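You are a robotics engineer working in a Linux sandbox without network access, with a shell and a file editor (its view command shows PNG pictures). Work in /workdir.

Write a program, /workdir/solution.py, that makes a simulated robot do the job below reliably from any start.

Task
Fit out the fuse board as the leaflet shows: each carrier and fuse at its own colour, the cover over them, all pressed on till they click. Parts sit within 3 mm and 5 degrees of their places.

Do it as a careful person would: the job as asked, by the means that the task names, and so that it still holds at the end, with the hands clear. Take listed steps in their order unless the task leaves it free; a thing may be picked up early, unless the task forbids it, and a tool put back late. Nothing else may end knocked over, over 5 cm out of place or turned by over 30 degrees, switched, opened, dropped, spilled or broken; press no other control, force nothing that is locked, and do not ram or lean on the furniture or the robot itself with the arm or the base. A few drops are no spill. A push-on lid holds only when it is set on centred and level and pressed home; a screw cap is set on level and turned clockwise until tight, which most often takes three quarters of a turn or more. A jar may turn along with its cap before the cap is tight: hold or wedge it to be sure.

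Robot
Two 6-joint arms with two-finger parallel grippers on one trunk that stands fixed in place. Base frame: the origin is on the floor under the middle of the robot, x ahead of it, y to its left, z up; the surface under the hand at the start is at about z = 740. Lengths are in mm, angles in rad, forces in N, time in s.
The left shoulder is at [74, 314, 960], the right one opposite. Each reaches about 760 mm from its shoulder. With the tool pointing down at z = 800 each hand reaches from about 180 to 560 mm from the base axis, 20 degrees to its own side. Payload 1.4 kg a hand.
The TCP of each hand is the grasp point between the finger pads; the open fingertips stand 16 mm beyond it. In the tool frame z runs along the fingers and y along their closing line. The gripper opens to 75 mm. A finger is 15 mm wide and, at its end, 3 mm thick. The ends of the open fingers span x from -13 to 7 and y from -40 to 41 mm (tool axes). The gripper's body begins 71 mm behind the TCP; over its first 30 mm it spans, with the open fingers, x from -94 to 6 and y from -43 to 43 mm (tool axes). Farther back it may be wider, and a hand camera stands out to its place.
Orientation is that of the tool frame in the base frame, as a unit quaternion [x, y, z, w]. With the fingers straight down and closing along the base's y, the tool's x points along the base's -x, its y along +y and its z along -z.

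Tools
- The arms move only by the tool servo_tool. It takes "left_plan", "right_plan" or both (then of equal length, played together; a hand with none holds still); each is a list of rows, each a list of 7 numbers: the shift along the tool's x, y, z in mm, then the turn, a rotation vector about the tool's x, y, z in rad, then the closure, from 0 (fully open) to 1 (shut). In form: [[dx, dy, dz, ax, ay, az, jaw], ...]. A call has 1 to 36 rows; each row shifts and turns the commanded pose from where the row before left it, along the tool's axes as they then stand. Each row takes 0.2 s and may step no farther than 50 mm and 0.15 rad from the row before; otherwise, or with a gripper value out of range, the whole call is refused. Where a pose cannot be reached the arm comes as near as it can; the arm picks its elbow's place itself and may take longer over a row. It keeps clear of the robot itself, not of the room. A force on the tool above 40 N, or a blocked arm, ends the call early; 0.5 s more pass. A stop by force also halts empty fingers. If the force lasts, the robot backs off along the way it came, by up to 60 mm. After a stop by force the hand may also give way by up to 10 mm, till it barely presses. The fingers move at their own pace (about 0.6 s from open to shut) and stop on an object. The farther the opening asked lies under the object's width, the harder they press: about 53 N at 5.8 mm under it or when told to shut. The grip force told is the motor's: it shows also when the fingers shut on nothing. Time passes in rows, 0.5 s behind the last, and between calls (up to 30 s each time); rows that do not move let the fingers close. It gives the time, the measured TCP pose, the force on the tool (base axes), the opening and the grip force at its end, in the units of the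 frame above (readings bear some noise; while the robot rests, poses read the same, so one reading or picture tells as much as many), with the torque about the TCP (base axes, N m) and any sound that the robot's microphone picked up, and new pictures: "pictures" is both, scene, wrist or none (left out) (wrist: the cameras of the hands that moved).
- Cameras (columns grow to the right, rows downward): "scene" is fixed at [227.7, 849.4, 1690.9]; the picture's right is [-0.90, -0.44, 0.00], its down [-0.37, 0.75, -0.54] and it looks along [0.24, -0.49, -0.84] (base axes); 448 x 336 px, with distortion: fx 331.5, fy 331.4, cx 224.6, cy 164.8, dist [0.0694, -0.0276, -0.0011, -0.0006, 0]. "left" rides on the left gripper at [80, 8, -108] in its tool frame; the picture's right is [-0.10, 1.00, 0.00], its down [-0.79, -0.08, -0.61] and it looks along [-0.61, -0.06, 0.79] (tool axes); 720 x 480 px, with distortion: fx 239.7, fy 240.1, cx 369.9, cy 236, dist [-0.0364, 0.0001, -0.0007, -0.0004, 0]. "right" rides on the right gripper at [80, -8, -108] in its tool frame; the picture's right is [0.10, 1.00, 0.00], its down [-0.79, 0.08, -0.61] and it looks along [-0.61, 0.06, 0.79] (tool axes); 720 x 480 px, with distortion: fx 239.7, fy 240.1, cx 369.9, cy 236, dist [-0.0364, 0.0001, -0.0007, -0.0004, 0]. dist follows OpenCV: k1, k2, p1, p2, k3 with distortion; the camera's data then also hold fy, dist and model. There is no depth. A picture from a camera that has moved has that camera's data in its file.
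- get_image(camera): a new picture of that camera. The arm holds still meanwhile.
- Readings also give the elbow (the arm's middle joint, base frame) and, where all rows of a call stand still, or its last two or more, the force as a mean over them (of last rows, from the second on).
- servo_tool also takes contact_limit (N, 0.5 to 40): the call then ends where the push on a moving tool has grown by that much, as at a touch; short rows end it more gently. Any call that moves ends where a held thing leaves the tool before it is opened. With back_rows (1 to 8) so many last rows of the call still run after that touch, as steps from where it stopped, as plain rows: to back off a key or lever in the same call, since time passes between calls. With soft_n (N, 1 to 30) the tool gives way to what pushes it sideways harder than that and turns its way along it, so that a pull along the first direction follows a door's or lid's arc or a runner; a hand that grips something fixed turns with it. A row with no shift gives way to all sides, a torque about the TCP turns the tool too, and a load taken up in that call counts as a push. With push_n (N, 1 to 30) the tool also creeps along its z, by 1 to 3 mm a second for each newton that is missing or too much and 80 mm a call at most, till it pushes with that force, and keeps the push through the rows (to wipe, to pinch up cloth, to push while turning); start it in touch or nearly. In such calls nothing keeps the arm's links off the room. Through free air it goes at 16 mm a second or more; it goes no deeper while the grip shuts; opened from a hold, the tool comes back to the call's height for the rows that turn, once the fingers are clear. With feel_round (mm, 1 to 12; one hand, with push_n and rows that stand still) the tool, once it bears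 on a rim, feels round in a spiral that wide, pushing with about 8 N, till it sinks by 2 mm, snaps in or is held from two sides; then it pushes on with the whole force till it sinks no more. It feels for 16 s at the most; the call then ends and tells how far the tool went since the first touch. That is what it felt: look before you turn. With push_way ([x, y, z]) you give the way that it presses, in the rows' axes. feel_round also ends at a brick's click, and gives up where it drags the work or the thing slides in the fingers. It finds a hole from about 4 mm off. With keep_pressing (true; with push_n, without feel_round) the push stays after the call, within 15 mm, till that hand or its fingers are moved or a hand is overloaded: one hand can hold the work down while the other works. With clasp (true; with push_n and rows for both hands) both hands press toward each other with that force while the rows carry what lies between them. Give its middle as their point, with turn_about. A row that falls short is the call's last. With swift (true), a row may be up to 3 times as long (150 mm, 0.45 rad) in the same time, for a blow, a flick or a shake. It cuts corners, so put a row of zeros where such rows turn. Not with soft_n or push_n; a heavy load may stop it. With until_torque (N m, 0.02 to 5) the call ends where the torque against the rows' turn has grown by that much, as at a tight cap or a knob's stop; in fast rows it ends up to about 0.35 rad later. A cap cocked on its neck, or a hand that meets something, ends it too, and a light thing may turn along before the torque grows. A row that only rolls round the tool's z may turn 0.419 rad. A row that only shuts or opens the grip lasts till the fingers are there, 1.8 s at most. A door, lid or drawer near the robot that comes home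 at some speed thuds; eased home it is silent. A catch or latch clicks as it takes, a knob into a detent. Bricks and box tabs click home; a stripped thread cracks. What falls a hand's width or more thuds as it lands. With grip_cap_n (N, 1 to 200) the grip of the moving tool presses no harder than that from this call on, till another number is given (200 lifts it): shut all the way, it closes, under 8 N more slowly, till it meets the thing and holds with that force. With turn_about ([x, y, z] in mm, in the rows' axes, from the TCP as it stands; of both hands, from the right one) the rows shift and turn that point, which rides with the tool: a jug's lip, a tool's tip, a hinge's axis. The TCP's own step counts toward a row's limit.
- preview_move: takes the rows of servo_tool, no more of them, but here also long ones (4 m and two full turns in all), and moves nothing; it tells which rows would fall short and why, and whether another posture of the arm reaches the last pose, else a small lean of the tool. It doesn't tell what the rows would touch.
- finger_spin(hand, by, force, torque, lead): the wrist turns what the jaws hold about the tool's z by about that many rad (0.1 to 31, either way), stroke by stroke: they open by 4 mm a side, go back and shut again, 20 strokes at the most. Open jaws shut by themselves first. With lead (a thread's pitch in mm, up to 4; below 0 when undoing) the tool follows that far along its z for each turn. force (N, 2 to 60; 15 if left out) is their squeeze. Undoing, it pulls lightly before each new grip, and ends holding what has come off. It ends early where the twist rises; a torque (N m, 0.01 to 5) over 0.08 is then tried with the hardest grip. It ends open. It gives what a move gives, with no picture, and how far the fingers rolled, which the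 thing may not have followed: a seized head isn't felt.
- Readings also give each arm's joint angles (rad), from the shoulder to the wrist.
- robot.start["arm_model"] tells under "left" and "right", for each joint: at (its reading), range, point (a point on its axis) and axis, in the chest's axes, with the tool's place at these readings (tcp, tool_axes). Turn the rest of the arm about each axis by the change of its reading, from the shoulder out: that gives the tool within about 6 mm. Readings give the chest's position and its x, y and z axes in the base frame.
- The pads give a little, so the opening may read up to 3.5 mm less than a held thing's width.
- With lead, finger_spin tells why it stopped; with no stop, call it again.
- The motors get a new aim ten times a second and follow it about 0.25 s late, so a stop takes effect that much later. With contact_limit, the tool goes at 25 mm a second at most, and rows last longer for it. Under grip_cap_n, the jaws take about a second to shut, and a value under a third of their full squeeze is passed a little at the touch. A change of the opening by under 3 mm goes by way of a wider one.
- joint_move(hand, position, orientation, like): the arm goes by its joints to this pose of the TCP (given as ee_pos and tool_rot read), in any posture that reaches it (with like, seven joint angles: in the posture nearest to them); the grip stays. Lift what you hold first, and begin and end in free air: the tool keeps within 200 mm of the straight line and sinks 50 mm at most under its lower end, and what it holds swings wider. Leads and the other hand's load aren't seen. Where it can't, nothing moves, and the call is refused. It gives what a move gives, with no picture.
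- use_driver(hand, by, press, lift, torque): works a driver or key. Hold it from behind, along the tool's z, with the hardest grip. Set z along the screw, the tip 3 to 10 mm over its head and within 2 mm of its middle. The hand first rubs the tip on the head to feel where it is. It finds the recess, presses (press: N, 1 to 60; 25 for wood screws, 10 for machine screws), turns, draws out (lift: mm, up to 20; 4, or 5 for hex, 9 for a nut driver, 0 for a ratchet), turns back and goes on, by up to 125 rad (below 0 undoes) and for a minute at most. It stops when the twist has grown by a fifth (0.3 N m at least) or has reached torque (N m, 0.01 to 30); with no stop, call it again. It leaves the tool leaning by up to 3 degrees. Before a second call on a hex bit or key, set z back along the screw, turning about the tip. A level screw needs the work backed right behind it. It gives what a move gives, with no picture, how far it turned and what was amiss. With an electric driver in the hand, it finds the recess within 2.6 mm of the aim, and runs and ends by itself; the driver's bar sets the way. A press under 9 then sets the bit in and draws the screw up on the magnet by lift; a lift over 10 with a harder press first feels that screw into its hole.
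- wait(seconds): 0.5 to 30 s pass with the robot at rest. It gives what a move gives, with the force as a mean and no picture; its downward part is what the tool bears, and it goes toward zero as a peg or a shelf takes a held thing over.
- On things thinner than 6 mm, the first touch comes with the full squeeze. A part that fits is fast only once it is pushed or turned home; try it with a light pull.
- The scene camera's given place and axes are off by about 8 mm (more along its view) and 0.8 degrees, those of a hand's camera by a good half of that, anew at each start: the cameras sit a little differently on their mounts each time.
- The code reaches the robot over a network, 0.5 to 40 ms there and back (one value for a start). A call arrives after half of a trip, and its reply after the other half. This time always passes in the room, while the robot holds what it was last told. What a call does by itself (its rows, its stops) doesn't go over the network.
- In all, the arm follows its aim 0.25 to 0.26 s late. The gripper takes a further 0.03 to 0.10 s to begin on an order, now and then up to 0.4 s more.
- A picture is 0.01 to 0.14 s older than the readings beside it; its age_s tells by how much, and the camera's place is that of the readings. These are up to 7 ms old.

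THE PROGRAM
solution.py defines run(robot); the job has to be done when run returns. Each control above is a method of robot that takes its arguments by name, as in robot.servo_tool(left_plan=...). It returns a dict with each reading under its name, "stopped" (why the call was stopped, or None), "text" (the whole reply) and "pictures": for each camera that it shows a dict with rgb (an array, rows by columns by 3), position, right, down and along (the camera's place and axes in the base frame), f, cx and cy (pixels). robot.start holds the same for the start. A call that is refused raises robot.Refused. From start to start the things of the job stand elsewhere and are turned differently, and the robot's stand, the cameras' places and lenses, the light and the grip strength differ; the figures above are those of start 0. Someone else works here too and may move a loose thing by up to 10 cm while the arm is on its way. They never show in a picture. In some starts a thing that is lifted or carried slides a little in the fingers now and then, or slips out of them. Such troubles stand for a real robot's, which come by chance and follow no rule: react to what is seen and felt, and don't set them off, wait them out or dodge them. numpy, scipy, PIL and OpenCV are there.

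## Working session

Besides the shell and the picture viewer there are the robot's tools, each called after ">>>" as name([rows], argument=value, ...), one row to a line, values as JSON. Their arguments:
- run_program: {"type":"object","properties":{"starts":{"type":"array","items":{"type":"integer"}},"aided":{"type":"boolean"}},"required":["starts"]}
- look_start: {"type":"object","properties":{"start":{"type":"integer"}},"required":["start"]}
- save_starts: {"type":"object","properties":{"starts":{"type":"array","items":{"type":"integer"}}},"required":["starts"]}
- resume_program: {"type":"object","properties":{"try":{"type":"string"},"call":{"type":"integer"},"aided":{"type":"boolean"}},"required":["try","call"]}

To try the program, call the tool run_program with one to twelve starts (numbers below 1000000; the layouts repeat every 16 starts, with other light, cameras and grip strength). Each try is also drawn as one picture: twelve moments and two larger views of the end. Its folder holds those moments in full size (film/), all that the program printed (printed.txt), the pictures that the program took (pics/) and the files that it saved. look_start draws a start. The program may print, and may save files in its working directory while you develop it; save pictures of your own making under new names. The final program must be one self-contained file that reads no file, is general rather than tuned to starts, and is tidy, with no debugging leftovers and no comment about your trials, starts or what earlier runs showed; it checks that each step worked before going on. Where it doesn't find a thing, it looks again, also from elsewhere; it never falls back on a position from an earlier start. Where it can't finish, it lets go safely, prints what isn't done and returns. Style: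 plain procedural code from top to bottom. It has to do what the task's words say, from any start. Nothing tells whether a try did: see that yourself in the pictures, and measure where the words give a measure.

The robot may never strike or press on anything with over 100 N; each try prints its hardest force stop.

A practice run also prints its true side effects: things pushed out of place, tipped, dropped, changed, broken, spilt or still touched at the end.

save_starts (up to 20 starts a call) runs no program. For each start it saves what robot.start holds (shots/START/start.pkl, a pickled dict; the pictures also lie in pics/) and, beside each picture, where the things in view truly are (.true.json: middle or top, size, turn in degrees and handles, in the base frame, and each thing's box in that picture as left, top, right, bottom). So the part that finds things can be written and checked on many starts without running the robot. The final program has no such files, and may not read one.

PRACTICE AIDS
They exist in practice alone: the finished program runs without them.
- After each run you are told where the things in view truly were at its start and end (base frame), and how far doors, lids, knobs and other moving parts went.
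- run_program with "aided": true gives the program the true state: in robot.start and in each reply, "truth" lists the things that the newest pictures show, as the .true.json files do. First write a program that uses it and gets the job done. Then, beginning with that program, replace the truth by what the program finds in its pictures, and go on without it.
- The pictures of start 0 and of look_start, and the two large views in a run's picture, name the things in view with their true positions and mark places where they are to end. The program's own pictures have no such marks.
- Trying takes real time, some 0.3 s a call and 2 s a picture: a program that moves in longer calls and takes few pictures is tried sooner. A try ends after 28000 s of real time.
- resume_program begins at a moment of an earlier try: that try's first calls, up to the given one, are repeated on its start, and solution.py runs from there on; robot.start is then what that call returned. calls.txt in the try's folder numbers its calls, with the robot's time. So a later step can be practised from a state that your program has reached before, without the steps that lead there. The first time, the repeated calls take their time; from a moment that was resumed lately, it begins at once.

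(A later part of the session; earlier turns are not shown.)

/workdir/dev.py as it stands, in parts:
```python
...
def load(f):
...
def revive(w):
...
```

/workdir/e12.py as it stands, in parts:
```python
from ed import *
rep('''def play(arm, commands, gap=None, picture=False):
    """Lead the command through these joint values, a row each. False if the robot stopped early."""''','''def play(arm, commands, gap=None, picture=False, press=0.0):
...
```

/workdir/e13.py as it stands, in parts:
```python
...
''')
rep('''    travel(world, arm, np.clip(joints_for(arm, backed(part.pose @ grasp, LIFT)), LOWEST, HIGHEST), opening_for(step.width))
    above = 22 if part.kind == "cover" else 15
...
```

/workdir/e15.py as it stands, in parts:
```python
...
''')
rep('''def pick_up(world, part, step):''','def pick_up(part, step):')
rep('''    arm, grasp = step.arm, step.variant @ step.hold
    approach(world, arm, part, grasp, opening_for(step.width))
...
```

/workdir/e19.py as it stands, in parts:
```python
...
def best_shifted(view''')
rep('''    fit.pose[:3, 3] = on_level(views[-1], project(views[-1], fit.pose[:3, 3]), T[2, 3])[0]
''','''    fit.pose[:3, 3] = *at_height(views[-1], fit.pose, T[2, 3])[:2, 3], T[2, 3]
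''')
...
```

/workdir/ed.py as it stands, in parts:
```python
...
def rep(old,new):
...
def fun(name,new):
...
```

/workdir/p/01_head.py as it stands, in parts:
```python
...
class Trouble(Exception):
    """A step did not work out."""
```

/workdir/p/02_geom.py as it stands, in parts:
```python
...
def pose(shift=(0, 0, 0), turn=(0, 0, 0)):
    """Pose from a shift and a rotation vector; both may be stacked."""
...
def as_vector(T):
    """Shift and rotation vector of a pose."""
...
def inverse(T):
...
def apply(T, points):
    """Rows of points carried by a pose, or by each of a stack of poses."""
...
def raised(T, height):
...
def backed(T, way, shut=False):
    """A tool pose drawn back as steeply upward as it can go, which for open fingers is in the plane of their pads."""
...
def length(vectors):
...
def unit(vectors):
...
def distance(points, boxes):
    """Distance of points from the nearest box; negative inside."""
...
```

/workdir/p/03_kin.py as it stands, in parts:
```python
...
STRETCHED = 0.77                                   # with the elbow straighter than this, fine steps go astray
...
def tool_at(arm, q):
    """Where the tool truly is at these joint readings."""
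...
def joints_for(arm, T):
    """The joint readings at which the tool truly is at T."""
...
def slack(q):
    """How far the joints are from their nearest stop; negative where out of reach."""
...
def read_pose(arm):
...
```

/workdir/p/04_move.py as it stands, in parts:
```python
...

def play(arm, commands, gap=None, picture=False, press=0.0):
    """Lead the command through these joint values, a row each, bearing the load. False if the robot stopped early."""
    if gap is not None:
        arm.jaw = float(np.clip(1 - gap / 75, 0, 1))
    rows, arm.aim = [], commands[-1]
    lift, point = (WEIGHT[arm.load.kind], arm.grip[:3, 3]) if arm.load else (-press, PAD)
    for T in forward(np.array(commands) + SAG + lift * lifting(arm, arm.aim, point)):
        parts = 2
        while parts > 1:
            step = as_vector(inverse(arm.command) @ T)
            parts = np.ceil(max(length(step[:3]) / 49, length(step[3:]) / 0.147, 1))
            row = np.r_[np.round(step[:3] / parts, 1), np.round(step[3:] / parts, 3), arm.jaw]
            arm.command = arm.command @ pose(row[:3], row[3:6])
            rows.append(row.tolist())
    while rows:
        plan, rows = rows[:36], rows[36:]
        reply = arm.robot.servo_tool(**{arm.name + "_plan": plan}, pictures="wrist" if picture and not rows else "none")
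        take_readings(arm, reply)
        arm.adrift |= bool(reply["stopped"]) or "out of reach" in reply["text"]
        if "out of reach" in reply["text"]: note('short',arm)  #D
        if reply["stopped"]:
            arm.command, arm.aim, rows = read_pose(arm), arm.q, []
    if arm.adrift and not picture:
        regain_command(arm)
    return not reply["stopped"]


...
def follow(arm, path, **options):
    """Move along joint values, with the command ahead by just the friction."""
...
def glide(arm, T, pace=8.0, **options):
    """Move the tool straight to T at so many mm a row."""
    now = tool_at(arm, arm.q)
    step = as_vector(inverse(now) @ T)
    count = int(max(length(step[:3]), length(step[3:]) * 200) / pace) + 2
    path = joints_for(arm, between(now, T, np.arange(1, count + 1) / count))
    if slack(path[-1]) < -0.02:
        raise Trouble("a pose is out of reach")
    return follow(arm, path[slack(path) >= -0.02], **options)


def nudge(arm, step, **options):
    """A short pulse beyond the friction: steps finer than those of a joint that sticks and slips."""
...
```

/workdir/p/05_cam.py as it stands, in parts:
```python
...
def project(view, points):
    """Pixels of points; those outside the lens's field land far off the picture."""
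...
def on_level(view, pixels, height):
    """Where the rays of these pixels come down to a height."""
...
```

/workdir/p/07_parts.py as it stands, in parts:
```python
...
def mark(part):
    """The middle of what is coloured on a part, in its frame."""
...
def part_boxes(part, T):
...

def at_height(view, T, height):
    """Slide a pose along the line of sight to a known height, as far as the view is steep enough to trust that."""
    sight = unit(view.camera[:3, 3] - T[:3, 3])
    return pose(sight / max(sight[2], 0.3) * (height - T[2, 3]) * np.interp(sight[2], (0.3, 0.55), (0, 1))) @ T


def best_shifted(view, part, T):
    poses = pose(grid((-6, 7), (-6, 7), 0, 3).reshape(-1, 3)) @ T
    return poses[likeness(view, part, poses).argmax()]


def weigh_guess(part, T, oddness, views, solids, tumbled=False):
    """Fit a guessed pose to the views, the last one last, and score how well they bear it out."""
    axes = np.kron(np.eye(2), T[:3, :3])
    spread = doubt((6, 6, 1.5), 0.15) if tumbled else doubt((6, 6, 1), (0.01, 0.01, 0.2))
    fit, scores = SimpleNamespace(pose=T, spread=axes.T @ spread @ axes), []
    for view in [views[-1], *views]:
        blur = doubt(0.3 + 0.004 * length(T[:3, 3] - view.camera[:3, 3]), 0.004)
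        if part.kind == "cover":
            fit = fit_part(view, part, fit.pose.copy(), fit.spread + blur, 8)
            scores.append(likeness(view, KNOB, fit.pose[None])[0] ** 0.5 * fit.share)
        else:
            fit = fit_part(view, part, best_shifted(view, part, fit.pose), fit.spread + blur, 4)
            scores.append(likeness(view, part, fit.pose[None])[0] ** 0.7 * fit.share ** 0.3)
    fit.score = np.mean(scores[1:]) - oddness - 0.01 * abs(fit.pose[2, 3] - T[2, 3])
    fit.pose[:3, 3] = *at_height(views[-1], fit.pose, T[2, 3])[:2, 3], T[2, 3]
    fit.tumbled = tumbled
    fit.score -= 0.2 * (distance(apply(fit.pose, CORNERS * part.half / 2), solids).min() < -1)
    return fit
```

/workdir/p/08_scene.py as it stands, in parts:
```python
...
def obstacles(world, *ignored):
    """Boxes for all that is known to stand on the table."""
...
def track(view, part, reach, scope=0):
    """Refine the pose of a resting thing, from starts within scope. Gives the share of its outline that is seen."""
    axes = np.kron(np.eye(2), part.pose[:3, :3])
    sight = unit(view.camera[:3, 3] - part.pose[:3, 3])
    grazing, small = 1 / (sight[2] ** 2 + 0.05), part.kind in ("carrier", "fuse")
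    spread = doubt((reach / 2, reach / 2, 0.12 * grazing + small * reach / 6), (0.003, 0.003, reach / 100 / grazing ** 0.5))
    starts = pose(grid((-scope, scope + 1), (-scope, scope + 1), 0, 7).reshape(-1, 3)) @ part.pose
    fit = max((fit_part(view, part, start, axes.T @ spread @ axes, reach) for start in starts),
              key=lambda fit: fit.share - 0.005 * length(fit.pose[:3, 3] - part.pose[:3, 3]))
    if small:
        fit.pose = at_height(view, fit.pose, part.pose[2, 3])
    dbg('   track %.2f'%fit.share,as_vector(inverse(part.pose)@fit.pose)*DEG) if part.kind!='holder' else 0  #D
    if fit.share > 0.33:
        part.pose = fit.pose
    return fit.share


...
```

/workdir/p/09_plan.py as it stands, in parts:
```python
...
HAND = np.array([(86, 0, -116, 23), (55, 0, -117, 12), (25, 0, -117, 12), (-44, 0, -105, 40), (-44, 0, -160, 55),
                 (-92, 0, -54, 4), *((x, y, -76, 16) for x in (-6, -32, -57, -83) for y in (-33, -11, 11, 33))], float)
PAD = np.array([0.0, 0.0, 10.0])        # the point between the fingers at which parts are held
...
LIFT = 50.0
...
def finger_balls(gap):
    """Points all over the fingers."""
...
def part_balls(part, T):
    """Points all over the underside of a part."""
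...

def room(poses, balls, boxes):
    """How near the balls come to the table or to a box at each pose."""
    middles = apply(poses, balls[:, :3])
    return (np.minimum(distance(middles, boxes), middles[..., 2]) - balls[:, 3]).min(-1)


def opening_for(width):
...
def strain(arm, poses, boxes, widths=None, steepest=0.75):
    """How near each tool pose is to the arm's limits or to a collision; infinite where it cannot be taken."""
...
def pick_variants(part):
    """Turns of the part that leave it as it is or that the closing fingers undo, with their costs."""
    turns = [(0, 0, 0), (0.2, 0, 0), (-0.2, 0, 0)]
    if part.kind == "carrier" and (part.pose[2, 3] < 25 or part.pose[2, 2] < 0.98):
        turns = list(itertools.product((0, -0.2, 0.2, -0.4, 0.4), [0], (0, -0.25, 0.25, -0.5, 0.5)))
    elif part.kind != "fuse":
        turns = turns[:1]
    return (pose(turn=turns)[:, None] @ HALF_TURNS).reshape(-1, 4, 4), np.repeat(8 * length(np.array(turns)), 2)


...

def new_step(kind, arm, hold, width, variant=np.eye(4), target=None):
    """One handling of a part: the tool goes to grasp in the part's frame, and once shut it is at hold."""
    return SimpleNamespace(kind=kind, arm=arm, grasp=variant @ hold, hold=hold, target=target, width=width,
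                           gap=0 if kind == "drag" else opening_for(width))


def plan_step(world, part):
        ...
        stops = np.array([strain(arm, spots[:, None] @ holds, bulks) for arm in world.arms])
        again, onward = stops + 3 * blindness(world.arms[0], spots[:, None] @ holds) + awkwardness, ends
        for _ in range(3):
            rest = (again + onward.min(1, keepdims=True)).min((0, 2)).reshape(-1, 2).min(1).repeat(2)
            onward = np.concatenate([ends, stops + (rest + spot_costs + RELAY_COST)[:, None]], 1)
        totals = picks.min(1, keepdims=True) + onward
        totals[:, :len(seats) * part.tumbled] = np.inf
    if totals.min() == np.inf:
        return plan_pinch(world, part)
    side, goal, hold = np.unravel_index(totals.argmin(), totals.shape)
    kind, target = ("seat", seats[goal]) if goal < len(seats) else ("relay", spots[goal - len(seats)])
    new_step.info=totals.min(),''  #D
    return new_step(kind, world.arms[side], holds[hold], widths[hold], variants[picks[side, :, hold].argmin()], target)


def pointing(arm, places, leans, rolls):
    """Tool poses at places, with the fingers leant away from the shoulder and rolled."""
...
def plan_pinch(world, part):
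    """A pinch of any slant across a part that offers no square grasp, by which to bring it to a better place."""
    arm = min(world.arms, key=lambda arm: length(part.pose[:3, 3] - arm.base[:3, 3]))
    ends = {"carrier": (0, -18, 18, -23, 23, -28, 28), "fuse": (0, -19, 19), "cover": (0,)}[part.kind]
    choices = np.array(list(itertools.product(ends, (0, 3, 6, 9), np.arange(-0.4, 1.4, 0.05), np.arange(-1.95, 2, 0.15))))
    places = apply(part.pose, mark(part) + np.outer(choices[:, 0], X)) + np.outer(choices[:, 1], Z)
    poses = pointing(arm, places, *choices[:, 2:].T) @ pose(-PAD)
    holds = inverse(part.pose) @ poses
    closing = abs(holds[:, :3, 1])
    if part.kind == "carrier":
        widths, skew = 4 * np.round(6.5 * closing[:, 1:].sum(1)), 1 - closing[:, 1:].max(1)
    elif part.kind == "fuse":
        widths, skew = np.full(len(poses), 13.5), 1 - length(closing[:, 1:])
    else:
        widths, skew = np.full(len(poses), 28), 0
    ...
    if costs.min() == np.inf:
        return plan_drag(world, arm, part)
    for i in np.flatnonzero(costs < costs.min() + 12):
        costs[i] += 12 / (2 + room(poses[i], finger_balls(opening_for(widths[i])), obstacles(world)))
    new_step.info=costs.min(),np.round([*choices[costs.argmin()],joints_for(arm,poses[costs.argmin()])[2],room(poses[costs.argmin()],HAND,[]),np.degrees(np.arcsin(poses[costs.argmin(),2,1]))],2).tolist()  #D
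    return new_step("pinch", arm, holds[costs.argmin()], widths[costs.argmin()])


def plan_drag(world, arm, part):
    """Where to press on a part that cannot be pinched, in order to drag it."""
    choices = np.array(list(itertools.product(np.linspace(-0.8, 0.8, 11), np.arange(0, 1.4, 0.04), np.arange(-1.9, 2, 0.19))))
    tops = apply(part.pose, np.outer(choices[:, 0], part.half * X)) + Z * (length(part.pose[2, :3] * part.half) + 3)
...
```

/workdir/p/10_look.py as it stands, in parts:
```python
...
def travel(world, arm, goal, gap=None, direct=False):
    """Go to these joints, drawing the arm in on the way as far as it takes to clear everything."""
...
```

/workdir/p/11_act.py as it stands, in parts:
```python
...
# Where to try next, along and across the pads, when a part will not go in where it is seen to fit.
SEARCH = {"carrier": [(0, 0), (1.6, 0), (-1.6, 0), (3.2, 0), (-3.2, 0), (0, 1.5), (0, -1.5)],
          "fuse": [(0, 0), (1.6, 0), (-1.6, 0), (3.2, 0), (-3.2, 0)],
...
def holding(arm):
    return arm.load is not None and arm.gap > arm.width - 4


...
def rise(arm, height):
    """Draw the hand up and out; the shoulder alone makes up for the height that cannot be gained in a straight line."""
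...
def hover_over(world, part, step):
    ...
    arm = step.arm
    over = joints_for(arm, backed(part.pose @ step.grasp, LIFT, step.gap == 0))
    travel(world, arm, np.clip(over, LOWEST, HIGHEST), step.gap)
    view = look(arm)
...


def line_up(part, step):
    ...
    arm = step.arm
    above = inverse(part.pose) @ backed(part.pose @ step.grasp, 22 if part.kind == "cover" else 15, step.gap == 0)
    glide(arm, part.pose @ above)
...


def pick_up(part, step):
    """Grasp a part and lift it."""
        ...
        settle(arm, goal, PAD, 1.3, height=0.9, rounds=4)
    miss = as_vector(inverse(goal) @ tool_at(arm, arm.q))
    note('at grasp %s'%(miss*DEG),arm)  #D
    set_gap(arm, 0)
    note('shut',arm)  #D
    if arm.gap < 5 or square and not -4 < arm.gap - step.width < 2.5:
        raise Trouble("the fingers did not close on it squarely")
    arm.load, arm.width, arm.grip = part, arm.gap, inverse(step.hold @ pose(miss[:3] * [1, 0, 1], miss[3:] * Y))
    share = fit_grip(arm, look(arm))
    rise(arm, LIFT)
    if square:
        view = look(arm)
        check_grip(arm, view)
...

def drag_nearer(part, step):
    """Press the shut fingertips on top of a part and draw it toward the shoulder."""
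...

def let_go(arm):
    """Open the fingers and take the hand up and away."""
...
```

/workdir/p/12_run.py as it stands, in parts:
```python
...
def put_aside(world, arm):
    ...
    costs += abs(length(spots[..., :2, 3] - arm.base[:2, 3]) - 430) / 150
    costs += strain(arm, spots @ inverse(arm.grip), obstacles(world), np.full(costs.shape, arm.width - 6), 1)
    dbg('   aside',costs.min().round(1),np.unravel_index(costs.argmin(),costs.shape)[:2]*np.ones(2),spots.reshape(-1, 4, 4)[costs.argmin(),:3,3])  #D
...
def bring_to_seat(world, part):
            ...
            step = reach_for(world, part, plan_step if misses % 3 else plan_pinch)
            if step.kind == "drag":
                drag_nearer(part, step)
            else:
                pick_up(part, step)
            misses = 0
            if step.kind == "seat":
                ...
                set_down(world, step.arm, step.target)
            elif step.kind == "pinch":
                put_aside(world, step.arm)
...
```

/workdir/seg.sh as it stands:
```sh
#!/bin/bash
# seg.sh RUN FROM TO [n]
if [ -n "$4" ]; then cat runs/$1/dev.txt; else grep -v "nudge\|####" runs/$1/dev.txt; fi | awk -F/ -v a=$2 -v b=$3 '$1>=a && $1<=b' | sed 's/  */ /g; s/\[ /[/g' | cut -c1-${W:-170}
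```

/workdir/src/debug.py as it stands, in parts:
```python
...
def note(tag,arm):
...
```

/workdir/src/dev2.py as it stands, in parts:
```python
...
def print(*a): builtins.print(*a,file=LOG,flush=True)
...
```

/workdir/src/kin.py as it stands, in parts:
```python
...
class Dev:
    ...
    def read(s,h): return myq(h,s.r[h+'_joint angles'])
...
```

View /workdir/v/a.png

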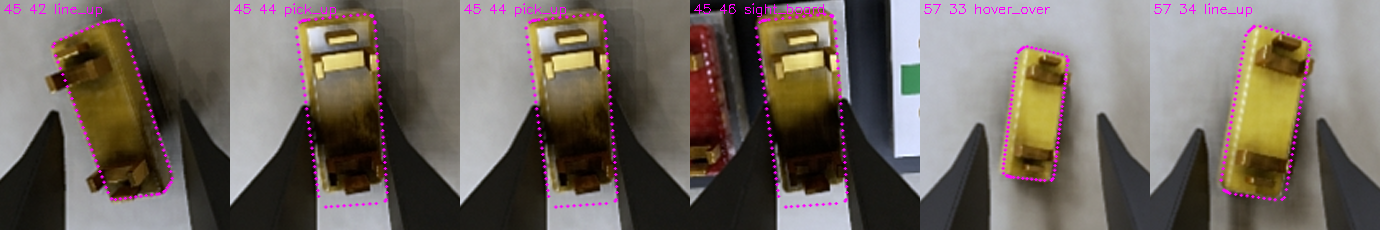

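```bash
cd /workdir && cat > e20.py <<'E'
from ed import *
def cut(f,a,b=None):
    s=open(f).read(); i=s.index(a); j=s.index(b) if b else len(s); open(f,'w').write(s[:i]+s[j:])
cut('p/07_parts.py','def at_height','def best_shifted')
rep('''    fit.pose[:3, 3] = *at_height(views[-1], fit.pose, T[2, 3])[:2, 3], T[2, 3]
''','''    fit.pose[:3, 3] = on_level(views[-1], project(views[-1], fit.pose[:3, 3]), T[2, 3])[0]
''')
rep('''        fit.pose = at_height(view, fit.pose, part.pose[2, 3])
''','''        # Its size tells little about its distance, so it keeps its height or, in a grazing view, its distance.
        trust = sight * [1, 1, 1 + 30 * sight[2] ** 2]
        fit.pose[:3, 3] -= sight * ((fit.pose - part.pose)[:3, 3] @ trust) / (sight @ trust)
''')
rep('itertools.product((0, -0.2, 0.2, -0.4, 0.4), [0]','itertools.product((0, -0.2, 0.2), [0]')
rep('"carrier": [(0, 0), (1.6, 0), (-1.6, 0), (3.2, 0), (-3.2, 0),','"carrier": [(0, 0), (2.2, 0), (-2.2, 0), (4.4, 0), (-4.4, 0),')
cut('p/09_plan.py','\n\ndef plan_drag'); cut('p/11_act.py','def drag_nearer','def let_go')
fun('plan_pinch','''def pinch_places(part):
    """Where in its frame a part can be pinched, how wide it is there, and how poor a hold that gives."""
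    if part.kind == "cover":
        return np.array([(*mark(part), 28, 0)])
    if part.kind == "fuse":
        return np.array([(x, 0, 0, 13.5, abs(x) / 13) for x in (0, -19, 19)])
    one_end = [(18, 0, 0, 26, 1.3), (23, 0, 0, 26, 2), (28, 0, 0, 26, 4), (0, 9, 0, 26, 4), (27.6, 0, 14, 10, 7),
               (part.metal[4][0][0, 3], 0, -18, 4, 7), (20, 9, 17, 3, 8), (20, -9, 17, 3, 8)]
    return np.array([(0, 0, 0, 26, 0), *one_end, *np.multiply(one_end, [-1, -1, 1, 1, 1])])


def plan_pinch(world, part):
    """A pinch of any slant on a part that offers no square grasp, by which to bring it to a better place."""
    arm = min(world.arms, key=lambda arm: length(part.pose[:3, 3] - arm.base[:3, 3]))
    ways = itertools.product(pinch_places(part), (0, 3, 6, 9), np.arange(-0.4, 1.4, 0.05), np.arange(-1.95, 2, 0.15))
    *place, widths, costs, heights, leans, rolls = np.array([(*place, *stance) for place, *stance in ways]).T
    poses = raised(pointing(arm, apply(part.pose, np.transpose(place)), leans, rolls), heights) @ pose(-PAD)
    holds = inverse(part.pose) @ poses
    closing = abs(holds[:, :3, 1])
    if part.kind == "carrier":
        costs = costs + 40 * (1 - np.where(widths > 20, closing[:, 1:].max(1), closing[:, 1]))
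        widths = 4 * np.round(widths * closing[:, 1:].sum(1) / 4)
    elif part.kind == "fuse":
        costs = costs + 40 * (1 - length(closing[:, 1:]))
    costs = costs + strain(arm, poses, obstacles(world), widths, 1) + 0.02 * heights ** 2 + 0.4 * leans ** 2
    if costs.min() == np.inf:
        raise Trouble("it is out of reach")
    for i in np.flatnonzero(costs < costs.min() + 12):
        costs[i] += 12 / (2 + room(poses[i], finger_balls(opening_for(widths[i])), obstacles(world)))
    i=costs.argmin(); new_step.info=costs[i],np.round([*np.transpose(place)[i],heights[i],leans[i],rolls[i],joints_for(arm,poses[i])[2],room(poses[i],HAND,[])],2).tolist()  #D
    return new_step("pinch", arm, holds[costs.argmin()], widths[costs.argmin()])
''')
rep('''    for i in np.flatnonzero(costs < costs.min() + 12):
        costs[i] += 12 / (2 + room(poses[i], finger_balls(opening_for(widths[i])), obstacles(world)))
''','''    fair = costs < costs.min() + 12
    for width in np.unique(widths[fair]):
        chosen = fair & (widths == width)
        costs[chosen] += 12 / (2 + room(poses[chosen], finger_balls(opening_for(width)), part_boxes(part, part.pose)))
''')
fun('new_step','''def new_step(kind, arm, hold, width, variant=np.eye(4), target=None):
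    """One handling of a part: the tool goes to grasp in the part's frame, and once shut it is at hold."""
    return SimpleNamespace(kind=kind, arm=arm, grasp=variant @ hold, hold=hold, width=width, target=target)
''')
rep('LIFT, step.gap == 0))','LIFT))'); rep('HIGHEST), step.gap)','HIGHEST), opening_for(step.width))'); rep('else 15, step.gap == 0)','else 15)')
rep(', picture=False, press=0.0):',', picture=False):'); rep('else (-press, PAD)','else (0, PAD)')
rep('arm.gap > arm.width - 4','arm.gap > max(arm.width - 4, 1)')
rep('def pick_up(part, step):','''def draw_in(world, arm):
    """Draw a load that is held by the tips, far out, toward the shoulder just clear of the table, as far as the way is free."""
    now = raised(tool_at(arm, arm.q), 5)
    inward = (arm.base - now)[:3, 3] * [1, 1, 0]
    way = pose(np.outer(np.arange(10, min(length(inward) - 580, 110), 10), unit(inward))) @ now
    balls = np.vstack([HAND, finger_balls(arm.gap), part_balls(arm.load, arm.grip)])
    steps = np.cumprod((distance(apply(way, balls[:, :3]), obstacles(world)) - balls[:, 3] > 10).all(1)).sum()
    if steps:
        glide(arm, way[steps - 1], 5)


def pick_up(world, part, step):''')
rep('''    miss = as_vector(inverse(goal) @ tool_at(arm, arm.q))
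    note(''','''    before = tool_at(arm, arm.q)
    miss = as_vector(inverse(goal) @ before)
    note(''')
rep('''    if arm.gap < 5 or square and not -4 < arm.gap - step.width < 2.5:
''','''    ridden_up = apply(tool_at(arm, arm.q) - before, [PAD])[0, 2]
    if arm.gap < 1.2 or square and (ridden_up > 5 or not -4 < arm.gap - step.width < 2.5):
''')
rep('''    rise(arm, LIFT)
    if square:
        view''','''    if not square:
        draw_in(world, arm)
    rise(arm, LIFT)
    if not holding(arm):
        raise Trouble("it slipped out of the fingers")
    if square:
        view''')
rep('''            if step.kind == "drag":
                drag_nearer(part, step)
            else:
                pick_up(part, step)
''','''            pick_up(world, part, step)
''')
rep('elif step.kind == "pinch":','else:')
E
python3 e20.py; cat > t79.py <<'E'
from dev import *
import time
dbg=lambda *a:0
w=revive(pickle.load(open('runs/045_start131/ck85.pkl','rb'))); p=w.parts[1]; a=w.arms[0]
for roll,z,rs in((0,21,(450,765)),(np.pi/2,13,(690,720,745,765))):
  for r in rs:
    o=[]; t=time.time()
    for yaw in (0,25,55,90,-30,-60,-90):
        p.pose=pose(a.base[:3,3]*[1,1,0]+[r*np.cos(.7),r*np.sin(.7),z],Z*(.7+np.radians(yaw)))@pose(turn=X*roll)
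        try: s=plan_pinch(w,p); c=new_step.info[1]; o.append('%.0f %d,%d,%d l%.0f r%.0f q%.2f'%(new_step.info[0],*c[:3],c[4]*57,c[5]*57,c[6]))
        except Trouble: o.append('X')
    print(z,r,' | '.join(o),round((time.time()-t)/7),flush=True)
print(pose(np.zeros((0,3))).shape)
E
python3 t79.py; grep -ah "at grasp\| shut" runs/053*/dev.txt | sed 's/.*pad \[\([^]]*\)\].*/\1/' | awk 'NR%2{z=$3;next}{printf "%.0f ", $3-z}'
```

```text
21 450 1 0,0,0 l11 r-0 q1.44 | 1 0,0,0 l3 r-26 q1.18 | 1 0,0,0 l3 r-51 q1.27 | 1 0,0,0 l3 r86 q1.45 | 1 0,0,0 l6 r26 q1.28 | 1 0,0,0 l3 r60 q1.31 | 1 0,0,0 l3 r86 q1.45 52
21 765 13 -28,0,0 l71 r-86 q0.85 | 13 -23,0,0 l71 r86 q0.75 | 16 -23,0,0 l71 r77 q0.60 | 20 0,9,0 l71 r86 q0.52 | 14 -23,0,0 l71 r-86 q0.74 | 16 -23,0,0 l71 r-77 q0.56 | 20 0,-9,0 l71 r86 q0.52 2
13 690 6 0,0,0 l54 r-0 q0.86 | 8 0,0,0 l54 r-17 q0.87 | 16 -19,0,-18 l68 r77 q1.44 | 16 -19,0,-18 l68 r-86 q1.39 | 9 -18,0,0 l51 r17 q0.95 | 16 -20,9,17 l68 r77 q1.44 | 15 20,9,17 l71 r-86 q1.41 14
13 720 11 -28,0,0 l54 r9 q0.84 | 13 -23,0,0 l57 r-26 q0.88 | 16 -19,0,-18 l68 r77 q1.22 | 16 -19,0,-18 l68 r-86 q1.16 | 13 -18,0,0 l57 r26 q0.81 | 16 -20,9,17 l68 r77 q1.22 | 15 20,9,17 l71 r-86 q1.18 9
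13 745 15 -19,0,-18 l68 r-86 q0.93 | 16 -19,0,-18 l68 r-86 q0.99 | 16 -19,0,-18 l71 r77 q1.01 | 16 -19,0,-18 l68 r-86 q0.92 | 17 -27,0,14 l66 r86 q1.04 | 16 -20,9,17 l71 r-86 q1.02 | 16 20,9,17 l71 r-86 q0.94 4
13 765 17 -27,0,14 l71 r86 q0.82 | 19 -19,0,-18 l68 r-86 q0.75 | 19 -19,0,-18 l71 r77 q0.78 | 20 19,0,-18 l68 r86 q0.62 | 17 -27,0,14 l71 r77 q0.86 | 18 -20,9,17 l74 r-86 q0.82 | 19 20,9,17 l74 r-86 q0.70 1
(0, 4, 4)
0 0 7 0 -0 0 -0 -0 -0 0 0 -0 -0 0 0 -0 -0 0 -0 -0 -0 -0 -0 0 -0 0 4 0 6 0 -0 0 0 0 0 -0 0 0 -0 0 -0 0 -0 0 -0 0 0 -0 4 5 0 0 0 -0 0 0 0 0 0 0 -0 0 0 0 0 0 0 2 0 0 0 -0 -0 -0 -0 0 0 0 
```

```bash
cd /workdir && cat > e21.py <<'E'
from ed import *
fun('strain','''def strain(arm, poses, boxes, widths=None, slanted=False):
    """How near each tool pose is to the arm's limits or to a collision; infinite where it cannot be taken.

    With widths the fingers count too. Slanted, they may close in any direction, and it costs to pass close by things.
    """
    q = joints_for(arm, poses)
    ease = np.minimum(slack(q), slack(joints_for(arm, backed(poses, LIFT))) + 0.02)
    costs = np.interp(q[..., 2] - STRETCHED, (-0.5, 0, 0.08, 0.25), (8, 3, 0.5, 0)) + 1 + poses[..., 2, 2]
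    free, chosen = np.zeros(ease.shape), (ease > 0) & ((abs(poses[..., 2, 1]) < 0.75) | slanted) & (poses[..., 2, 2] < 0)
    free[chosen] = room(poses[chosen], HAND, boxes)
    for width in () if widths is None else np.unique(widths):
        chosen = (free > 0) & (widths == width)
        passing = room(poses[chosen], finger_balls(opening_for(width)), boxes)
        costs[chosen] += np.where(passing > -1, slanted * 12 / np.maximum(2 + passing, 1), np.inf)
    return np.where(free > 0, costs + 0.08 / (abs(ease) + 0.04) + 5 / (abs(free) + 3), np.inf)
''')
s=open('p/09_plan.py').read(); i=s.index('    costs = costs + strain(arm, poses, obstacles(world), widths, 1)')
open('p/09_plan.py','w').write(s[:i]+'''    costs, totals = costs + 0.02 * heights ** 2 + 0.4 * leans ** 2, np.full(len(poses), np.inf)
    for batch in np.array_split(np.argsort(costs), 40):
        if costs[batch[0]] + 2 < totals.min():
            totals[batch] = costs[batch] + strain(arm, poses[batch], obstacles(world), widths[batch], slanted=True)
    if totals.min() == np.inf:
        raise Trouble("it is out of reach")
    i=totals.argmin(); new_step.info=totals[i],np.round([*np.transpose(place)[i],heights[i],leans[i],rolls[i],joints_for(arm,poses[i])[2],room(poses[i],HAND,[])],2).tolist()  #D
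    return new_step("pinch", arm, holds[totals.argmin()], widths[totals.argmin()])
''')
rep('arm.width - 6), 1)','arm.width - 6), slanted=True)')
rep('ridden_up > 5','ridden_up > 3.5')
rep('''    middles = apply(poses, balls[:, :3])
    return (np.minimum(distance(middles, boxes), middles''','''    middles = apply(poses, balls[:, :3])
    low, high = middles.reshape(-1, 3).min(0, initial=1e4), middles.reshape(-1, 3).max(0, initial=-1e4)
    near = [(T, half) for T, half in boxes if length(T[:3, 3] - np.clip(T[:3, 3], low, high)) < length(half) + 100]
    return (np.minimum(distance(middles, near), middles''')
E
python3 e21.py; python3 t79.py | cut -c1-250; ls runs/053_start147/ck1*; python3 build.py ck=runs/053_start147/ck135.pkl trouble=4 calls=1200
```

```text
21 450 1 0,0,0 l11 r-0 q1.44 | 1 0,0,0 l3 r-26 q1.18 | 1 0,0,0 l3 r-51 q1.27 | 1 0,0,0 l3 r86 q1.45 | 1 0,0,0 l6 r26 q1.28 | 1 0,0,0 l3 r60 q1.31 | 1 0,0,0 l3 r86 q1.45 0
21 765 13 -28,0,0 l71 r-86 q0.85 | 13 -23,0,0 l71 r86 q0.75 | 16 -23,0,0 l71 r77 q0.60 | 20 0,9,0 l71 r86 q0.52 | 14 -23,0,0 l71 r-86 q0.74 | 16 -23,0,0 l71 r-77 q0.56 | 20 0,-9,0 l71 r86 q0.52 0
13 690 6 0,0,0 l54 r-0 q0.86 | 8 0,0,0 l54 r-17 q0.87 | 16 -19,0,-18 l68 r77 q1.44 | 16 -19,0,-18 l68 r-86 q1.39 | 9 -18,0,0 l51 r17 q0.95 | 16 -20,9,17 l68 r77 q1.44 | 15 20,9,17 l71 r-86 q1.41 1
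13 720 11 -28,0,0 l54 r9 q0.84 | 13 -23,0,0 l57 r-26 q0.88 | 16 -19,0,-18 l68 r77 q1.22 | 16 -19,0,-18 l68 r-86 q1.16 | 13 -18,0,0 l57 r26 q0.81 | 16 -20,9,17 l68 r77 q1.22 | 15 20,9,17 l71 r-86 q1.18 1
13 745 15 -19,0,-18 l68 r-86 q0.93 | 16 -19,0,-18 l68 r-86 q0.99 | 16 -19,0,-18 l71 r77 q1.01 | 16 -19,0,-18 l68 r-86 q0.92 | 17 -27,0,14 l66 r86 q1.04 | 16 -20,9,17 l71 r-86 q1.02 | 16 20,9,17 l71 r-86 q0.94 1
13 765 17 -27,0,14 l71 r86 q0.82 | 19 -19,0,-18 l68 r-86 q0.75 | 19 -19,0,-18 l71 r77 q0.78 | 20 19,0,-18 l68 r86 q0.62 | 17 -27,0,14 l71 r77 q0.86 | 18 -20,9,17 l74 r-86 q0.82 | 19 20,9,17 l74 r-86 q0.70 0
(0, 4, 4)
runs/053_start147/ck109.pkl
runs/053_start147/ck133.pkl
runs/053_start147/ck147.pkl
runs/053_start147/ck161.pkl
runs/053_start147/ck176.pkl
runs/053_start147/ck190.pklTraceback (most recent call last):
  File "/workdir/build.py", line 9, in <module>
    if 'ck' in o: s+='RESUME=%r; RESUME_CALL=%s\n'%(base64.b64encode(zlib.compress(open(o['ck'],'rb').read())),re.findall(r'ck(\d+)',o['ck'])[0])
                                                                                   ~~~~^^^^^^^^^^^^^^
FileNotFoundError: [Errno 2] No such file or directory: 'runs/053_start147/ck135.pkl'
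```

```bash
cd /workdir && python3 build.py ck=runs/053_start147/ck133.pkl trouble=4 calls=1200
```

```text
1843 lines
```

>>> resume_program(try="053_start147", call=133, aided=true)

```text
start 147: the program ran to its end; ended at 799 s after 166 calls; force stops 0; side effects: none; picture: runs/054_start147/film.png
truly, at the start (base frame, mm): slate fuse board middle [651.0, 199.0, 758.0], turned 106.0 degrees; green fuse carrier middle [454.0, 439.0, 769.0], turned -104.0 degrees; green fuse middle [449.0, 14.0, 747.0], turned -170.0 degrees; yellow fuse carrier middle [748.0, 580.0, 761.0], turned 105.0 degrees; yellow fuse middle [425.0, -143.0, 747.0], turned -16.0 degrees; red fuse carrier middle [440.0, 380.0, 769.0], turned -104.0 degrees; red fuse middle [444.0, 100.0, 747.0], turned -78.0 degrees; blue fuse carrier middle [666.0, 383.0, 761.0], turned 70.0 degrees; blue fuse middle [515.0, -103.0, 757.0], turned -90.0 degrees; clear fuse cover middle [685.0, -175.0, 783.0], turned 28.0 degrees; fuse holder middle [515.0, -80.0, 747.0], turned -90.0 degrees; carrier holder middle [462.0, 468.0, 751.0], turned -104.0 degrees
truly, at the end (base frame, mm): slate fuse board middle [651.0, 199.0, 758.0], turned 106.0 degrees; green fuse carrier middle [665.0, 118.0, 784.0], turned -74.0 degrees; green fuse middle [449.0, 14.0, 747.0], turned -170.0 degrees; yellow fuse carrier middle [747.0, 621.0, 753.0], turned -96.0 degrees; yellow fuse middle [425.0, -143.0, 747.0], turned -16.0 degrees; red fuse carrier middle [440.0, 380.0, 769.0], turned -104.0 degrees; red fuse middle [444.0, 100.0, 747.0], turned -78.0 degrees; blue fuse carrier middle [666.0, 383.0, 761.0], turned 70.0 degrees; blue fuse middle [515.0, -103.0, 757.0], turned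 -90.0 degrees; clear fuse cover middle [685.0, -175.0, 783.0], turned 28.0 degrees; carrier holder middle [462.0, 468.0, 751.0], turned -104.0 degrees; leaflet middle [875.0, 265.0, 873.0], turned -93.0 degrees
yellow carrier: the fingers did not close on it squarely; looking again
yellow carrier: the fingers did not close on it squarely; looking again
yellow carrier: the fingers did not close on it squarely; looking again
yellow carrier: the fingers did not close on it squarely; looking again
yellow carrier: the fingers did not close on it squarely; looking again
```

```bash
cd /workdir && python3 brief.py '054*'
```

```text
--- 054_start147
139/2 yca L57 w4 PINCH T90: !!157/7 the fingers did not clos lg 90/13 90/13 90/13 90/13
184/17 yca L58 w4 PINCH T90: !!190/19 the fingers did not clos lg 90/13 90/13 90/13 90/13
215/28 yca L58 w4 PINCH T90: !!222/31 the fingers did not clos lg 90/13 90/13 90/13 90/13
247/40 yca L-57 w4 PINCH T91: !!267/44 the fingers did not clos lg 90/13 90/13 90/13 90/13
292/53 yca L-57 w4 PINCH T90: !!299/55 the fingers did not clos end real 808 cpu 80
```

```bash
cd /workdir && W=215 ./seg.sh 054_start147 139 300 | grep -v "letgo\|!!" | grep -v "^2.*track" | sed 's/yellow carrier//; s/score.*cost//'; python3 t39.py 280 70 054_start147:2,3,7,19,44
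```

```text
139/2 ==  [759.5 615.2 13. ] tilt 90  21.0 PINCH [19.0, 0.0, -18.0, 6.0, 1.2, -1.5, 0.53, 3.97] Q [0.49, 1.64, 0.53, -0.16, 0.04, -1.46]
142/3 track 0.86 [2.1 -1.1 0.3 0. 0.1 -0. ]
142/3 track 0.86 [0. -0. 0. -0. 0. -0.]
144/4 track 0.75 [-4.1 -1. -2.7 0. 0. -0. ]
152/5 track 0.51 [2.2 0.7 1.6 0. 0. -0. ]
155/7 track 0.51 [0.1 0.3 0.3 -0. 0. -0. ]
156/7 at grasp [-2. -6.8 1.2 0.9 0. 0.1] pad [739.8 603.5 24.2] F [1.1, 0.9, 0.6] gap 21.4 
157/7 shut pad [738.8 602.8 23.9] F [-1.0, -0.4, 1.6] gap 0.0 
184/17 ==  [761.9 616.8 13. ] tilt 90  22.3 PINCH [19.0, 0.0, -18.0, 6.0, 1.2, -1.5, 0.44, 4.12] Q [0.49, 1.69, 0.44, -0.12, 0.04, -1.46]
186/18 track 0.94 [3.5 -1.1 1.4 -0. -0.7 0. ]
186/18 track 0.87 [-0.2 0. -0.1 -0. -0.2 -0. ]
188/19 track 0.76 [-3.6 -1. -2.6 -0. 0. -0. ]
189/19 at grasp [2.7 31.9 2.8 -3.2 0.4 -0.4] pad [731.8 597.1 -14.1] F [7.9, 5.1, -7.0] gap 22.3 
190/19 shut pad [738.5 600.5 6.9] F [7.3, 4.7, -3.9] gap 0.0 
215/28 ==  [761.7 616.5 13. ] tilt 90  22.1 PINCH [19.0, 0.0, -18.0, 6.0, 1.2, -1.5, 0.45, 4.13] Q [0.49, 1.68, 0.45, -0.12, 0.04, -1.46]
221/31 at grasp [2.9 24.2 2.1 -2.5 0.3 -0.3] pad [735.1 596. -6.8] F [0.7, 1.0, -2.0] gap 22.3 
222/31 shut pad [735. 595.6 -11. ] F [5.7, 3.1, -6.3] gap 0.1 
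247/40 ==  [762.5 615.1 13. ] tilt 91  22.7 PINCH [19.0, 0.0, -18.0, 6.0, 1.2, 1.5, 0.44, 4.17] Q [0.33, 1.69, 0.44, -0.12, -0.09, 1.48]
266/44 at grasp [2.5 -17.2 1.6 1.6 0.2 0.2] pad [736.3 601.5 2.4] F [4.7, 1.2, -3.5] gap 21.5 
267/44 shut pad [734.1 600.9 -4.6] F [5.2, 3.3, -5.3] gap 0.0 
292/53 ==  [760.5 614.9 13. ] tilt 90  22.1 PINCH [19.0, 0.0, -18.0, 6.0, 1.2, 1.5, 0.5, 4.11] Q [0.34, 1.66, 0.5, -0.15, -0.1, 1.48]
298/55 at grasp [1.8 -15.2 2. 1.3 0.4 0.1] pad [734.4 601.4 3. ] F [10.2, 2.8, -5.0] gap 22.5 
299/55 shut pad [735. 601.9 2.6] F [10.3, 3.2, -4.6] gap 0.0 
299/55 end real 808 cpu 80
```

View /workdir/v/a.png

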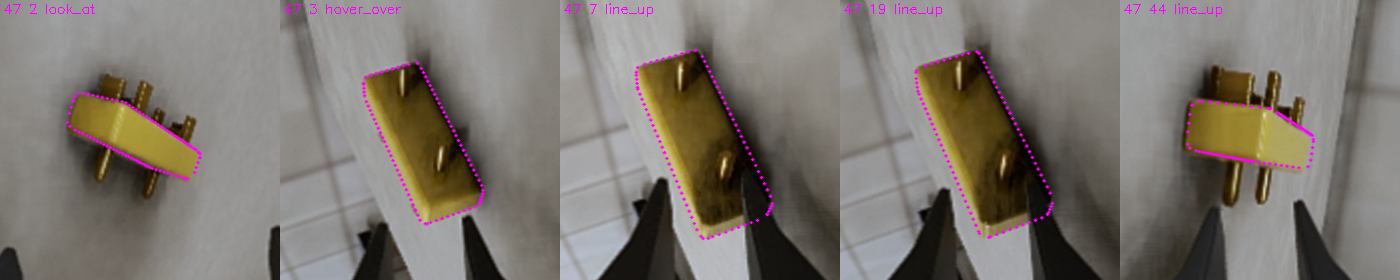

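```bash
cd /workdir && cat > src/x_far.py <<'E'

def fit_out(world,kind):
    np.set_printoptions(precision=3)
    a=world.arms[0]; q0=np.array([0.7,1.25,0.9,-0.2,0,-1.5]); travel(world,a,q0,30)
    def tell(t): dbg(t,'aim',a.aim[1:4],'q-aim',((a.q-a.aim)*1000).round().astype(int),'read-cmd',(read_pose(a)-a.command)[:3,3].round(1),'F',a.reply['left_wrist_force'],'reach' in a.reply['text'])
    for e in (0.8,0.7,0.62,0.55,0.48,0.42,0.36):
        q=q0+(e-.9)*np.array([0,-.5,1,-.5,0,0]); follow(a,np.linspace(a.q,q,6)[1:]); tell('go')
        play(a,[a.aim]*4); tell('stay')
        if e in(0.7,0.55,0.42):
            for j in (0,1,3):
                b=a.q; nudge(a,np.eye(6)[j]*0.006); tell('n')
    raise KeyboardInterrupt
E
python3 build.py ck=runs/053_start147/ck133.pkl exp=src/x_far.py
```

```text
1855 lines
```

>>> resume_program(try="053_start147", call=133)

```text
start 147: the program ran to its end; ended at 377 s after 25 calls; force stops 0; side effects: none; picture: runs/055_start147/film.png
truly, at the start (base frame, mm): slate fuse board middle [651.0, 199.0, 758.0], turned 106.0 degrees; green fuse carrier middle [454.0, 439.0, 769.0], turned -104.0 degrees; green fuse middle [449.0, 14.0, 747.0], turned -170.0 degrees; yellow fuse carrier middle [748.0, 580.0, 761.0], turned 105.0 degrees; yellow fuse middle [425.0, -143.0, 747.0], turned -16.0 degrees; red fuse carrier middle [440.0, 380.0, 769.0], turned -104.0 degrees; red fuse middle [444.0, 100.0, 747.0], turned -78.0 degrees; blue fuse carrier middle [666.0, 383.0, 761.0], turned 70.0 degrees; blue fuse middle [515.0, -103.0, 757.0], turned -90.0 degrees; clear fuse cover middle [685.0, -175.0, 783.0], turned 28.0 degrees; fuse holder middle [515.0, -80.0, 747.0], turned -90.0 degrees; carrier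 holder middle [462.0, 468.0, 751.0], turned -104.0 degrees
truly, at the end (base frame, mm): slate fuse board middle [651.0, 199.0, 758.0], turned 106.0 degrees; green fuse carrier middle [665.0, 118.0, 784.0], turned -74.0 degrees; green fuse middle [449.0, 14.0, 747.0], turned -170.0 degrees; yellow fuse carrier middle [745.0, 620.0, 753.0], turned -126.0 degrees; yellow fuse middle [425.0, -143.0, 747.0], turned -16.0 degrees; red fuse carrier middle [440.0, 380.0, 769.0], turned -104.0 degrees; red fuse middle [444.0, 100.0, 747.0], turned -78.0 degrees; blue fuse carrier middle [666.0, 383.0, 761.0], turned 70.0 degrees; blue fuse middle [515.0, -103.0, 757.0], turned -90.0 degrees; clear fuse cover middle [685.0, -175.0, 783.0], turned 28.0 degrees; carrier holder middle [462.0, 468.0, 751.0], turned -104.0 degrees
```

```bash
cd /workdir && ./seg.sh 055_start147 0 999 | cut -d' ' -f2-
```

```text
go aim [1.319 0.79 -0.138] q-aim [3 -21 20 -16 3 -3] read-cmd [-1.8 0.9 4.4] F [-10.2, -8.3, 1.8] False
stay aim [1.319 0.79 -0.138] q-aim [4 -21 19 -15 4 -2] read-cmd [-1.8 1. 4.6] F [-11.2, -7.3, 2.7] False
go aim [1.37 0.69 -0.088] q-aim [1 -19 12 -8 -8 -2] read-cmd [-1.2 1.6 4.8] F [-9.0, -7.3, 1.4] False
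stay aim [1.37 0.69 -0.088] q-aim [1 -19 12 -8 -8 -2] read-cmd [-1.1 1.6 5. ] F [-9.5, -8.2, 0.6] False
n aim [1.351 0.702 -0.096] q-aim [1 -5 10 -7 0 0] read-cmd [-1.4 -0.5 -4.5] F [-2.3, -2.4, -1.1] False
n aim [1.351 0.712 -0.103] q-aim [0 -5 5 -2 0 0] read-cmd [-0.6 -0.9 -3.3] F [0.8, -0.1, -0.6] False
n aim [1.346 0.717 -0.098] q-aim [0 1 -1 -3 0 0] read-cmd [-0.3 -0.6 -4.3] F [0.4, 1.1, -0.3] False
go aim [1.411 0.61 -0.048] q-aim [5 -20 16 -7 4 -3] read-cmd [-2.1 1.7 3.4] F [-9.9, -9.1, 2.4] False
stay aim [1.411 0.61 -0.048] q-aim [4 -19 16 -7 4 -3] read-cmd [-2. 1.7 3.6] F [-11.0, -8.8, 2.0] False
go aim [1.446 0.54 -0.013] q-aim [2 -17 11 -1 0 -3] read-cmd [-1.2 0.7 2.4] F [-11.1, -9.2, 1.6] False
stay aim [1.446 0.54 -0.013] q-aim [2 -17 11 0 0 -3] read-cmd [-1.2 0.7 2.6] F [-11.0, -9.1, 3.0] False
n aim [1.428 0.551 -0.013] q-aim [-1 -9 18 -10 1 0] read-cmd [-0.6 -1.7 -4.5] F [-8.7, -7.9, 1.2] False
n aim [1.425 0.569 -0.023] q-aim [-1 5 11 -6 -1 0] read-cmd [-1.5 -2.2 -12.9] F [-4.4, -3.6, -0.8] False
n aim [1.43 0.58 -0.023] q-aim [0 -8 13 0 1 0] read-cmd [-1.4 -1.6 -5.5] F [-3.1, -3.7, 0.3] False
go aim [1.48 0.47 0.023] q-aim [6 2 -25 15 4 -3] read-cmd [-1.7 3.2 1.8] F [4.7, 4.8, 0.6] False
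stay aim [1.48 0.47 0.023] q-aim [5 3 -25 15 4 -3] read-cmd [-1.6 3.1 1.7] F [4.3, 4.5, -0.4] False
go aim [1.51 0.41 0.048] q-aim [2 2 -12 12 0 -3] read-cmd [-1.7 1. -3.7] F [4.4, 3.5, -0.5] False
stay aim [1.51 0.41 0.048] q-aim [2 4 -2 10 -1 -3] read-cmd [-2.4 0.2 -8.7] F [2.2, 2.6, 0.1] False
n aim [1.514 0.408 0.057] q-aim [0 12 -25 15 3 0] read-cmd [-0. -1.1 -5.1] F [1.7, 2.8, -1.7] False
n aim [1.531 0.383 0.073] q-aim [0 -12 33 -11 0 0] read-cmd [-2. -2. -9.7] F [-4.9, -5.1, -0.7] False
n aim [1.52 0.416 0.068] q-aim [-1 9 -8 17 -2 0] read-cmd [-1.8 -1.8 -11.1] F [-4.3, -3.5, 0.9] False
go aim [1.5 0.35 0.057] q-aim [5 1 12 -7 4 -1] read-cmd [-3.1 1.8 -9.8] F [4.6, 4.1, -2.6] False
stay aim [1.5 0.35 0.057] q-aim [5 1 15 -7 4 -1] read-cmd [-3.3 1.6 -11.1] F [5.2, 3.6, -1.7] False
end real 42 cpu 1
```

```bash
cd /workdir && cat > e22.py <<'E'
from ed import *
rep('''    return follow(arm, path[slack(path) >= -0.02], **options)
''','''    # A nearly straight elbow has to turn far for each mm, and would swing on beyond its aim if it were hurried.
    path = np.vstack([arm.q, path[slack(path) >= -0.02]])
    counts = 1 + np.int32(abs(np.diff(np.minimum(path[:, 2], STRETCHED))) / 0.012)
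    return follow(arm, np.vstack([np.linspace(*ends, n + 1)[1:] for *ends, n in zip(path, path[1:], counts)]), **options)
''')
rep('for y in (-33, -11, 11, 33)','for y in (-29, -10, 10, 29)')
rep('''        passing = room(poses[chosen], finger_balls(opening_for(width)), boxes)
        costs[chosen] += np.where(passing > -1, slanted * 12 / np.maximum(2 + passing, 1), np.inf)
''','''        fingers = finger_balls(opening_for(width))
        passing, lowest = room(poses[chosen], fingers, boxes, floor=-20), room(poses[chosen], fingers, [])
        costs[chosen] += np.where(np.minimum(passing, lowest) > -1, slanted * 12 / np.maximum(2 + passing, 1), np.inf)
''')
rep('def room(poses, balls, boxes):','def room(poses, balls, boxes, floor=0.0):')
rep('middles[..., 2]) - balls','middles[..., 2] - floor) - balls')
rep('How near the balls come to the table or to a box at each pose.','How near the balls come to a box or to the floor, which is the table top, at each pose.')
rep('np.cumprod((distance(apply(way, balls[:, :3]), obstacles(world)) - balls[:, 3] > 10).all(1)).sum()','np.cumprod(room(way, balls, obstacles(world), floor=-50) > 10).sum()')
E
python3 e22.py; python3 build.py ck=runs/053_start147/ck133.pkl trouble=3 calls=1200
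```

```text
1847 lines
```

>>> resume_program(try="053_start147", call=133, aided=true)

```text
start 147: the program ran to its end; ended at 709 s after 127 calls; force stops 0; side effects: none; picture: runs/056_start147/film.png
truly, at the start (base frame, mm): slate fuse board middle [651.0, 199.0, 758.0], turned 106.0 degrees; green fuse carrier middle [454.0, 439.0, 769.0], turned -104.0 degrees; green fuse middle [449.0, 14.0, 747.0], turned -170.0 degrees; yellow fuse carrier middle [748.0, 580.0, 761.0], turned 105.0 degrees; yellow fuse middle [425.0, -143.0, 747.0], turned -16.0 degrees; red fuse carrier middle [440.0, 380.0, 769.0], turned -104.0 degrees; red fuse middle [444.0, 100.0, 747.0], turned -78.0 degrees; blue fuse carrier middle [666.0, 383.0, 761.0], turned 70.0 degrees; blue fuse middle [515.0, -103.0, 757.0], turned -90.0 degrees; clear fuse cover middle [685.0, -175.0, 783.0], turned 28.0 degrees; fuse holder middle [515.0, -80.0, 747.0], turned -90.0 degrees; carrier holder middle [462.0, 468.0, 751.0], turned -104.0 degrees
truly, at the end (base frame, mm): slate fuse board middle [651.0, 199.0, 758.0], turned 106.0 degrees; green fuse carrier middle [665.0, 118.0, 784.0], turned -74.0 degrees; green fuse middle [449.0, 14.0, 747.0], turned -170.0 degrees; yellow fuse carrier middle [747.0, 622.0, 753.0], turned -98.0 degrees; yellow fuse middle [425.0, -143.0, 747.0], turned -16.0 degrees; red fuse carrier middle [440.0, 380.0, 769.0], turned -104.0 degrees; red fuse middle [444.0, 100.0, 747.0], turned -78.0 degrees; blue fuse carrier middle [666.0, 383.0, 761.0], turned 70.0 degrees; blue fuse middle [515.0, -103.0, 757.0], turned -90.0 degrees; clear fuse cover middle [685.0, -175.0, 783.0], turned 28.0 degrees; carrier holder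 middle [462.0, 468.0, 751.0], turned -104.0 degrees; leaflet middle [875.0, 265.0, 873.0], turned -93.0 degrees
yellow carrier: the fingers did not close on it squarely; looking again
yellow carrier: the fingers did not close on it squarely; looking again
yellow carrier: the fingers did not close on it squarely; looking again
yellow carrier: the fingers did not close on it squarely; looking again
```

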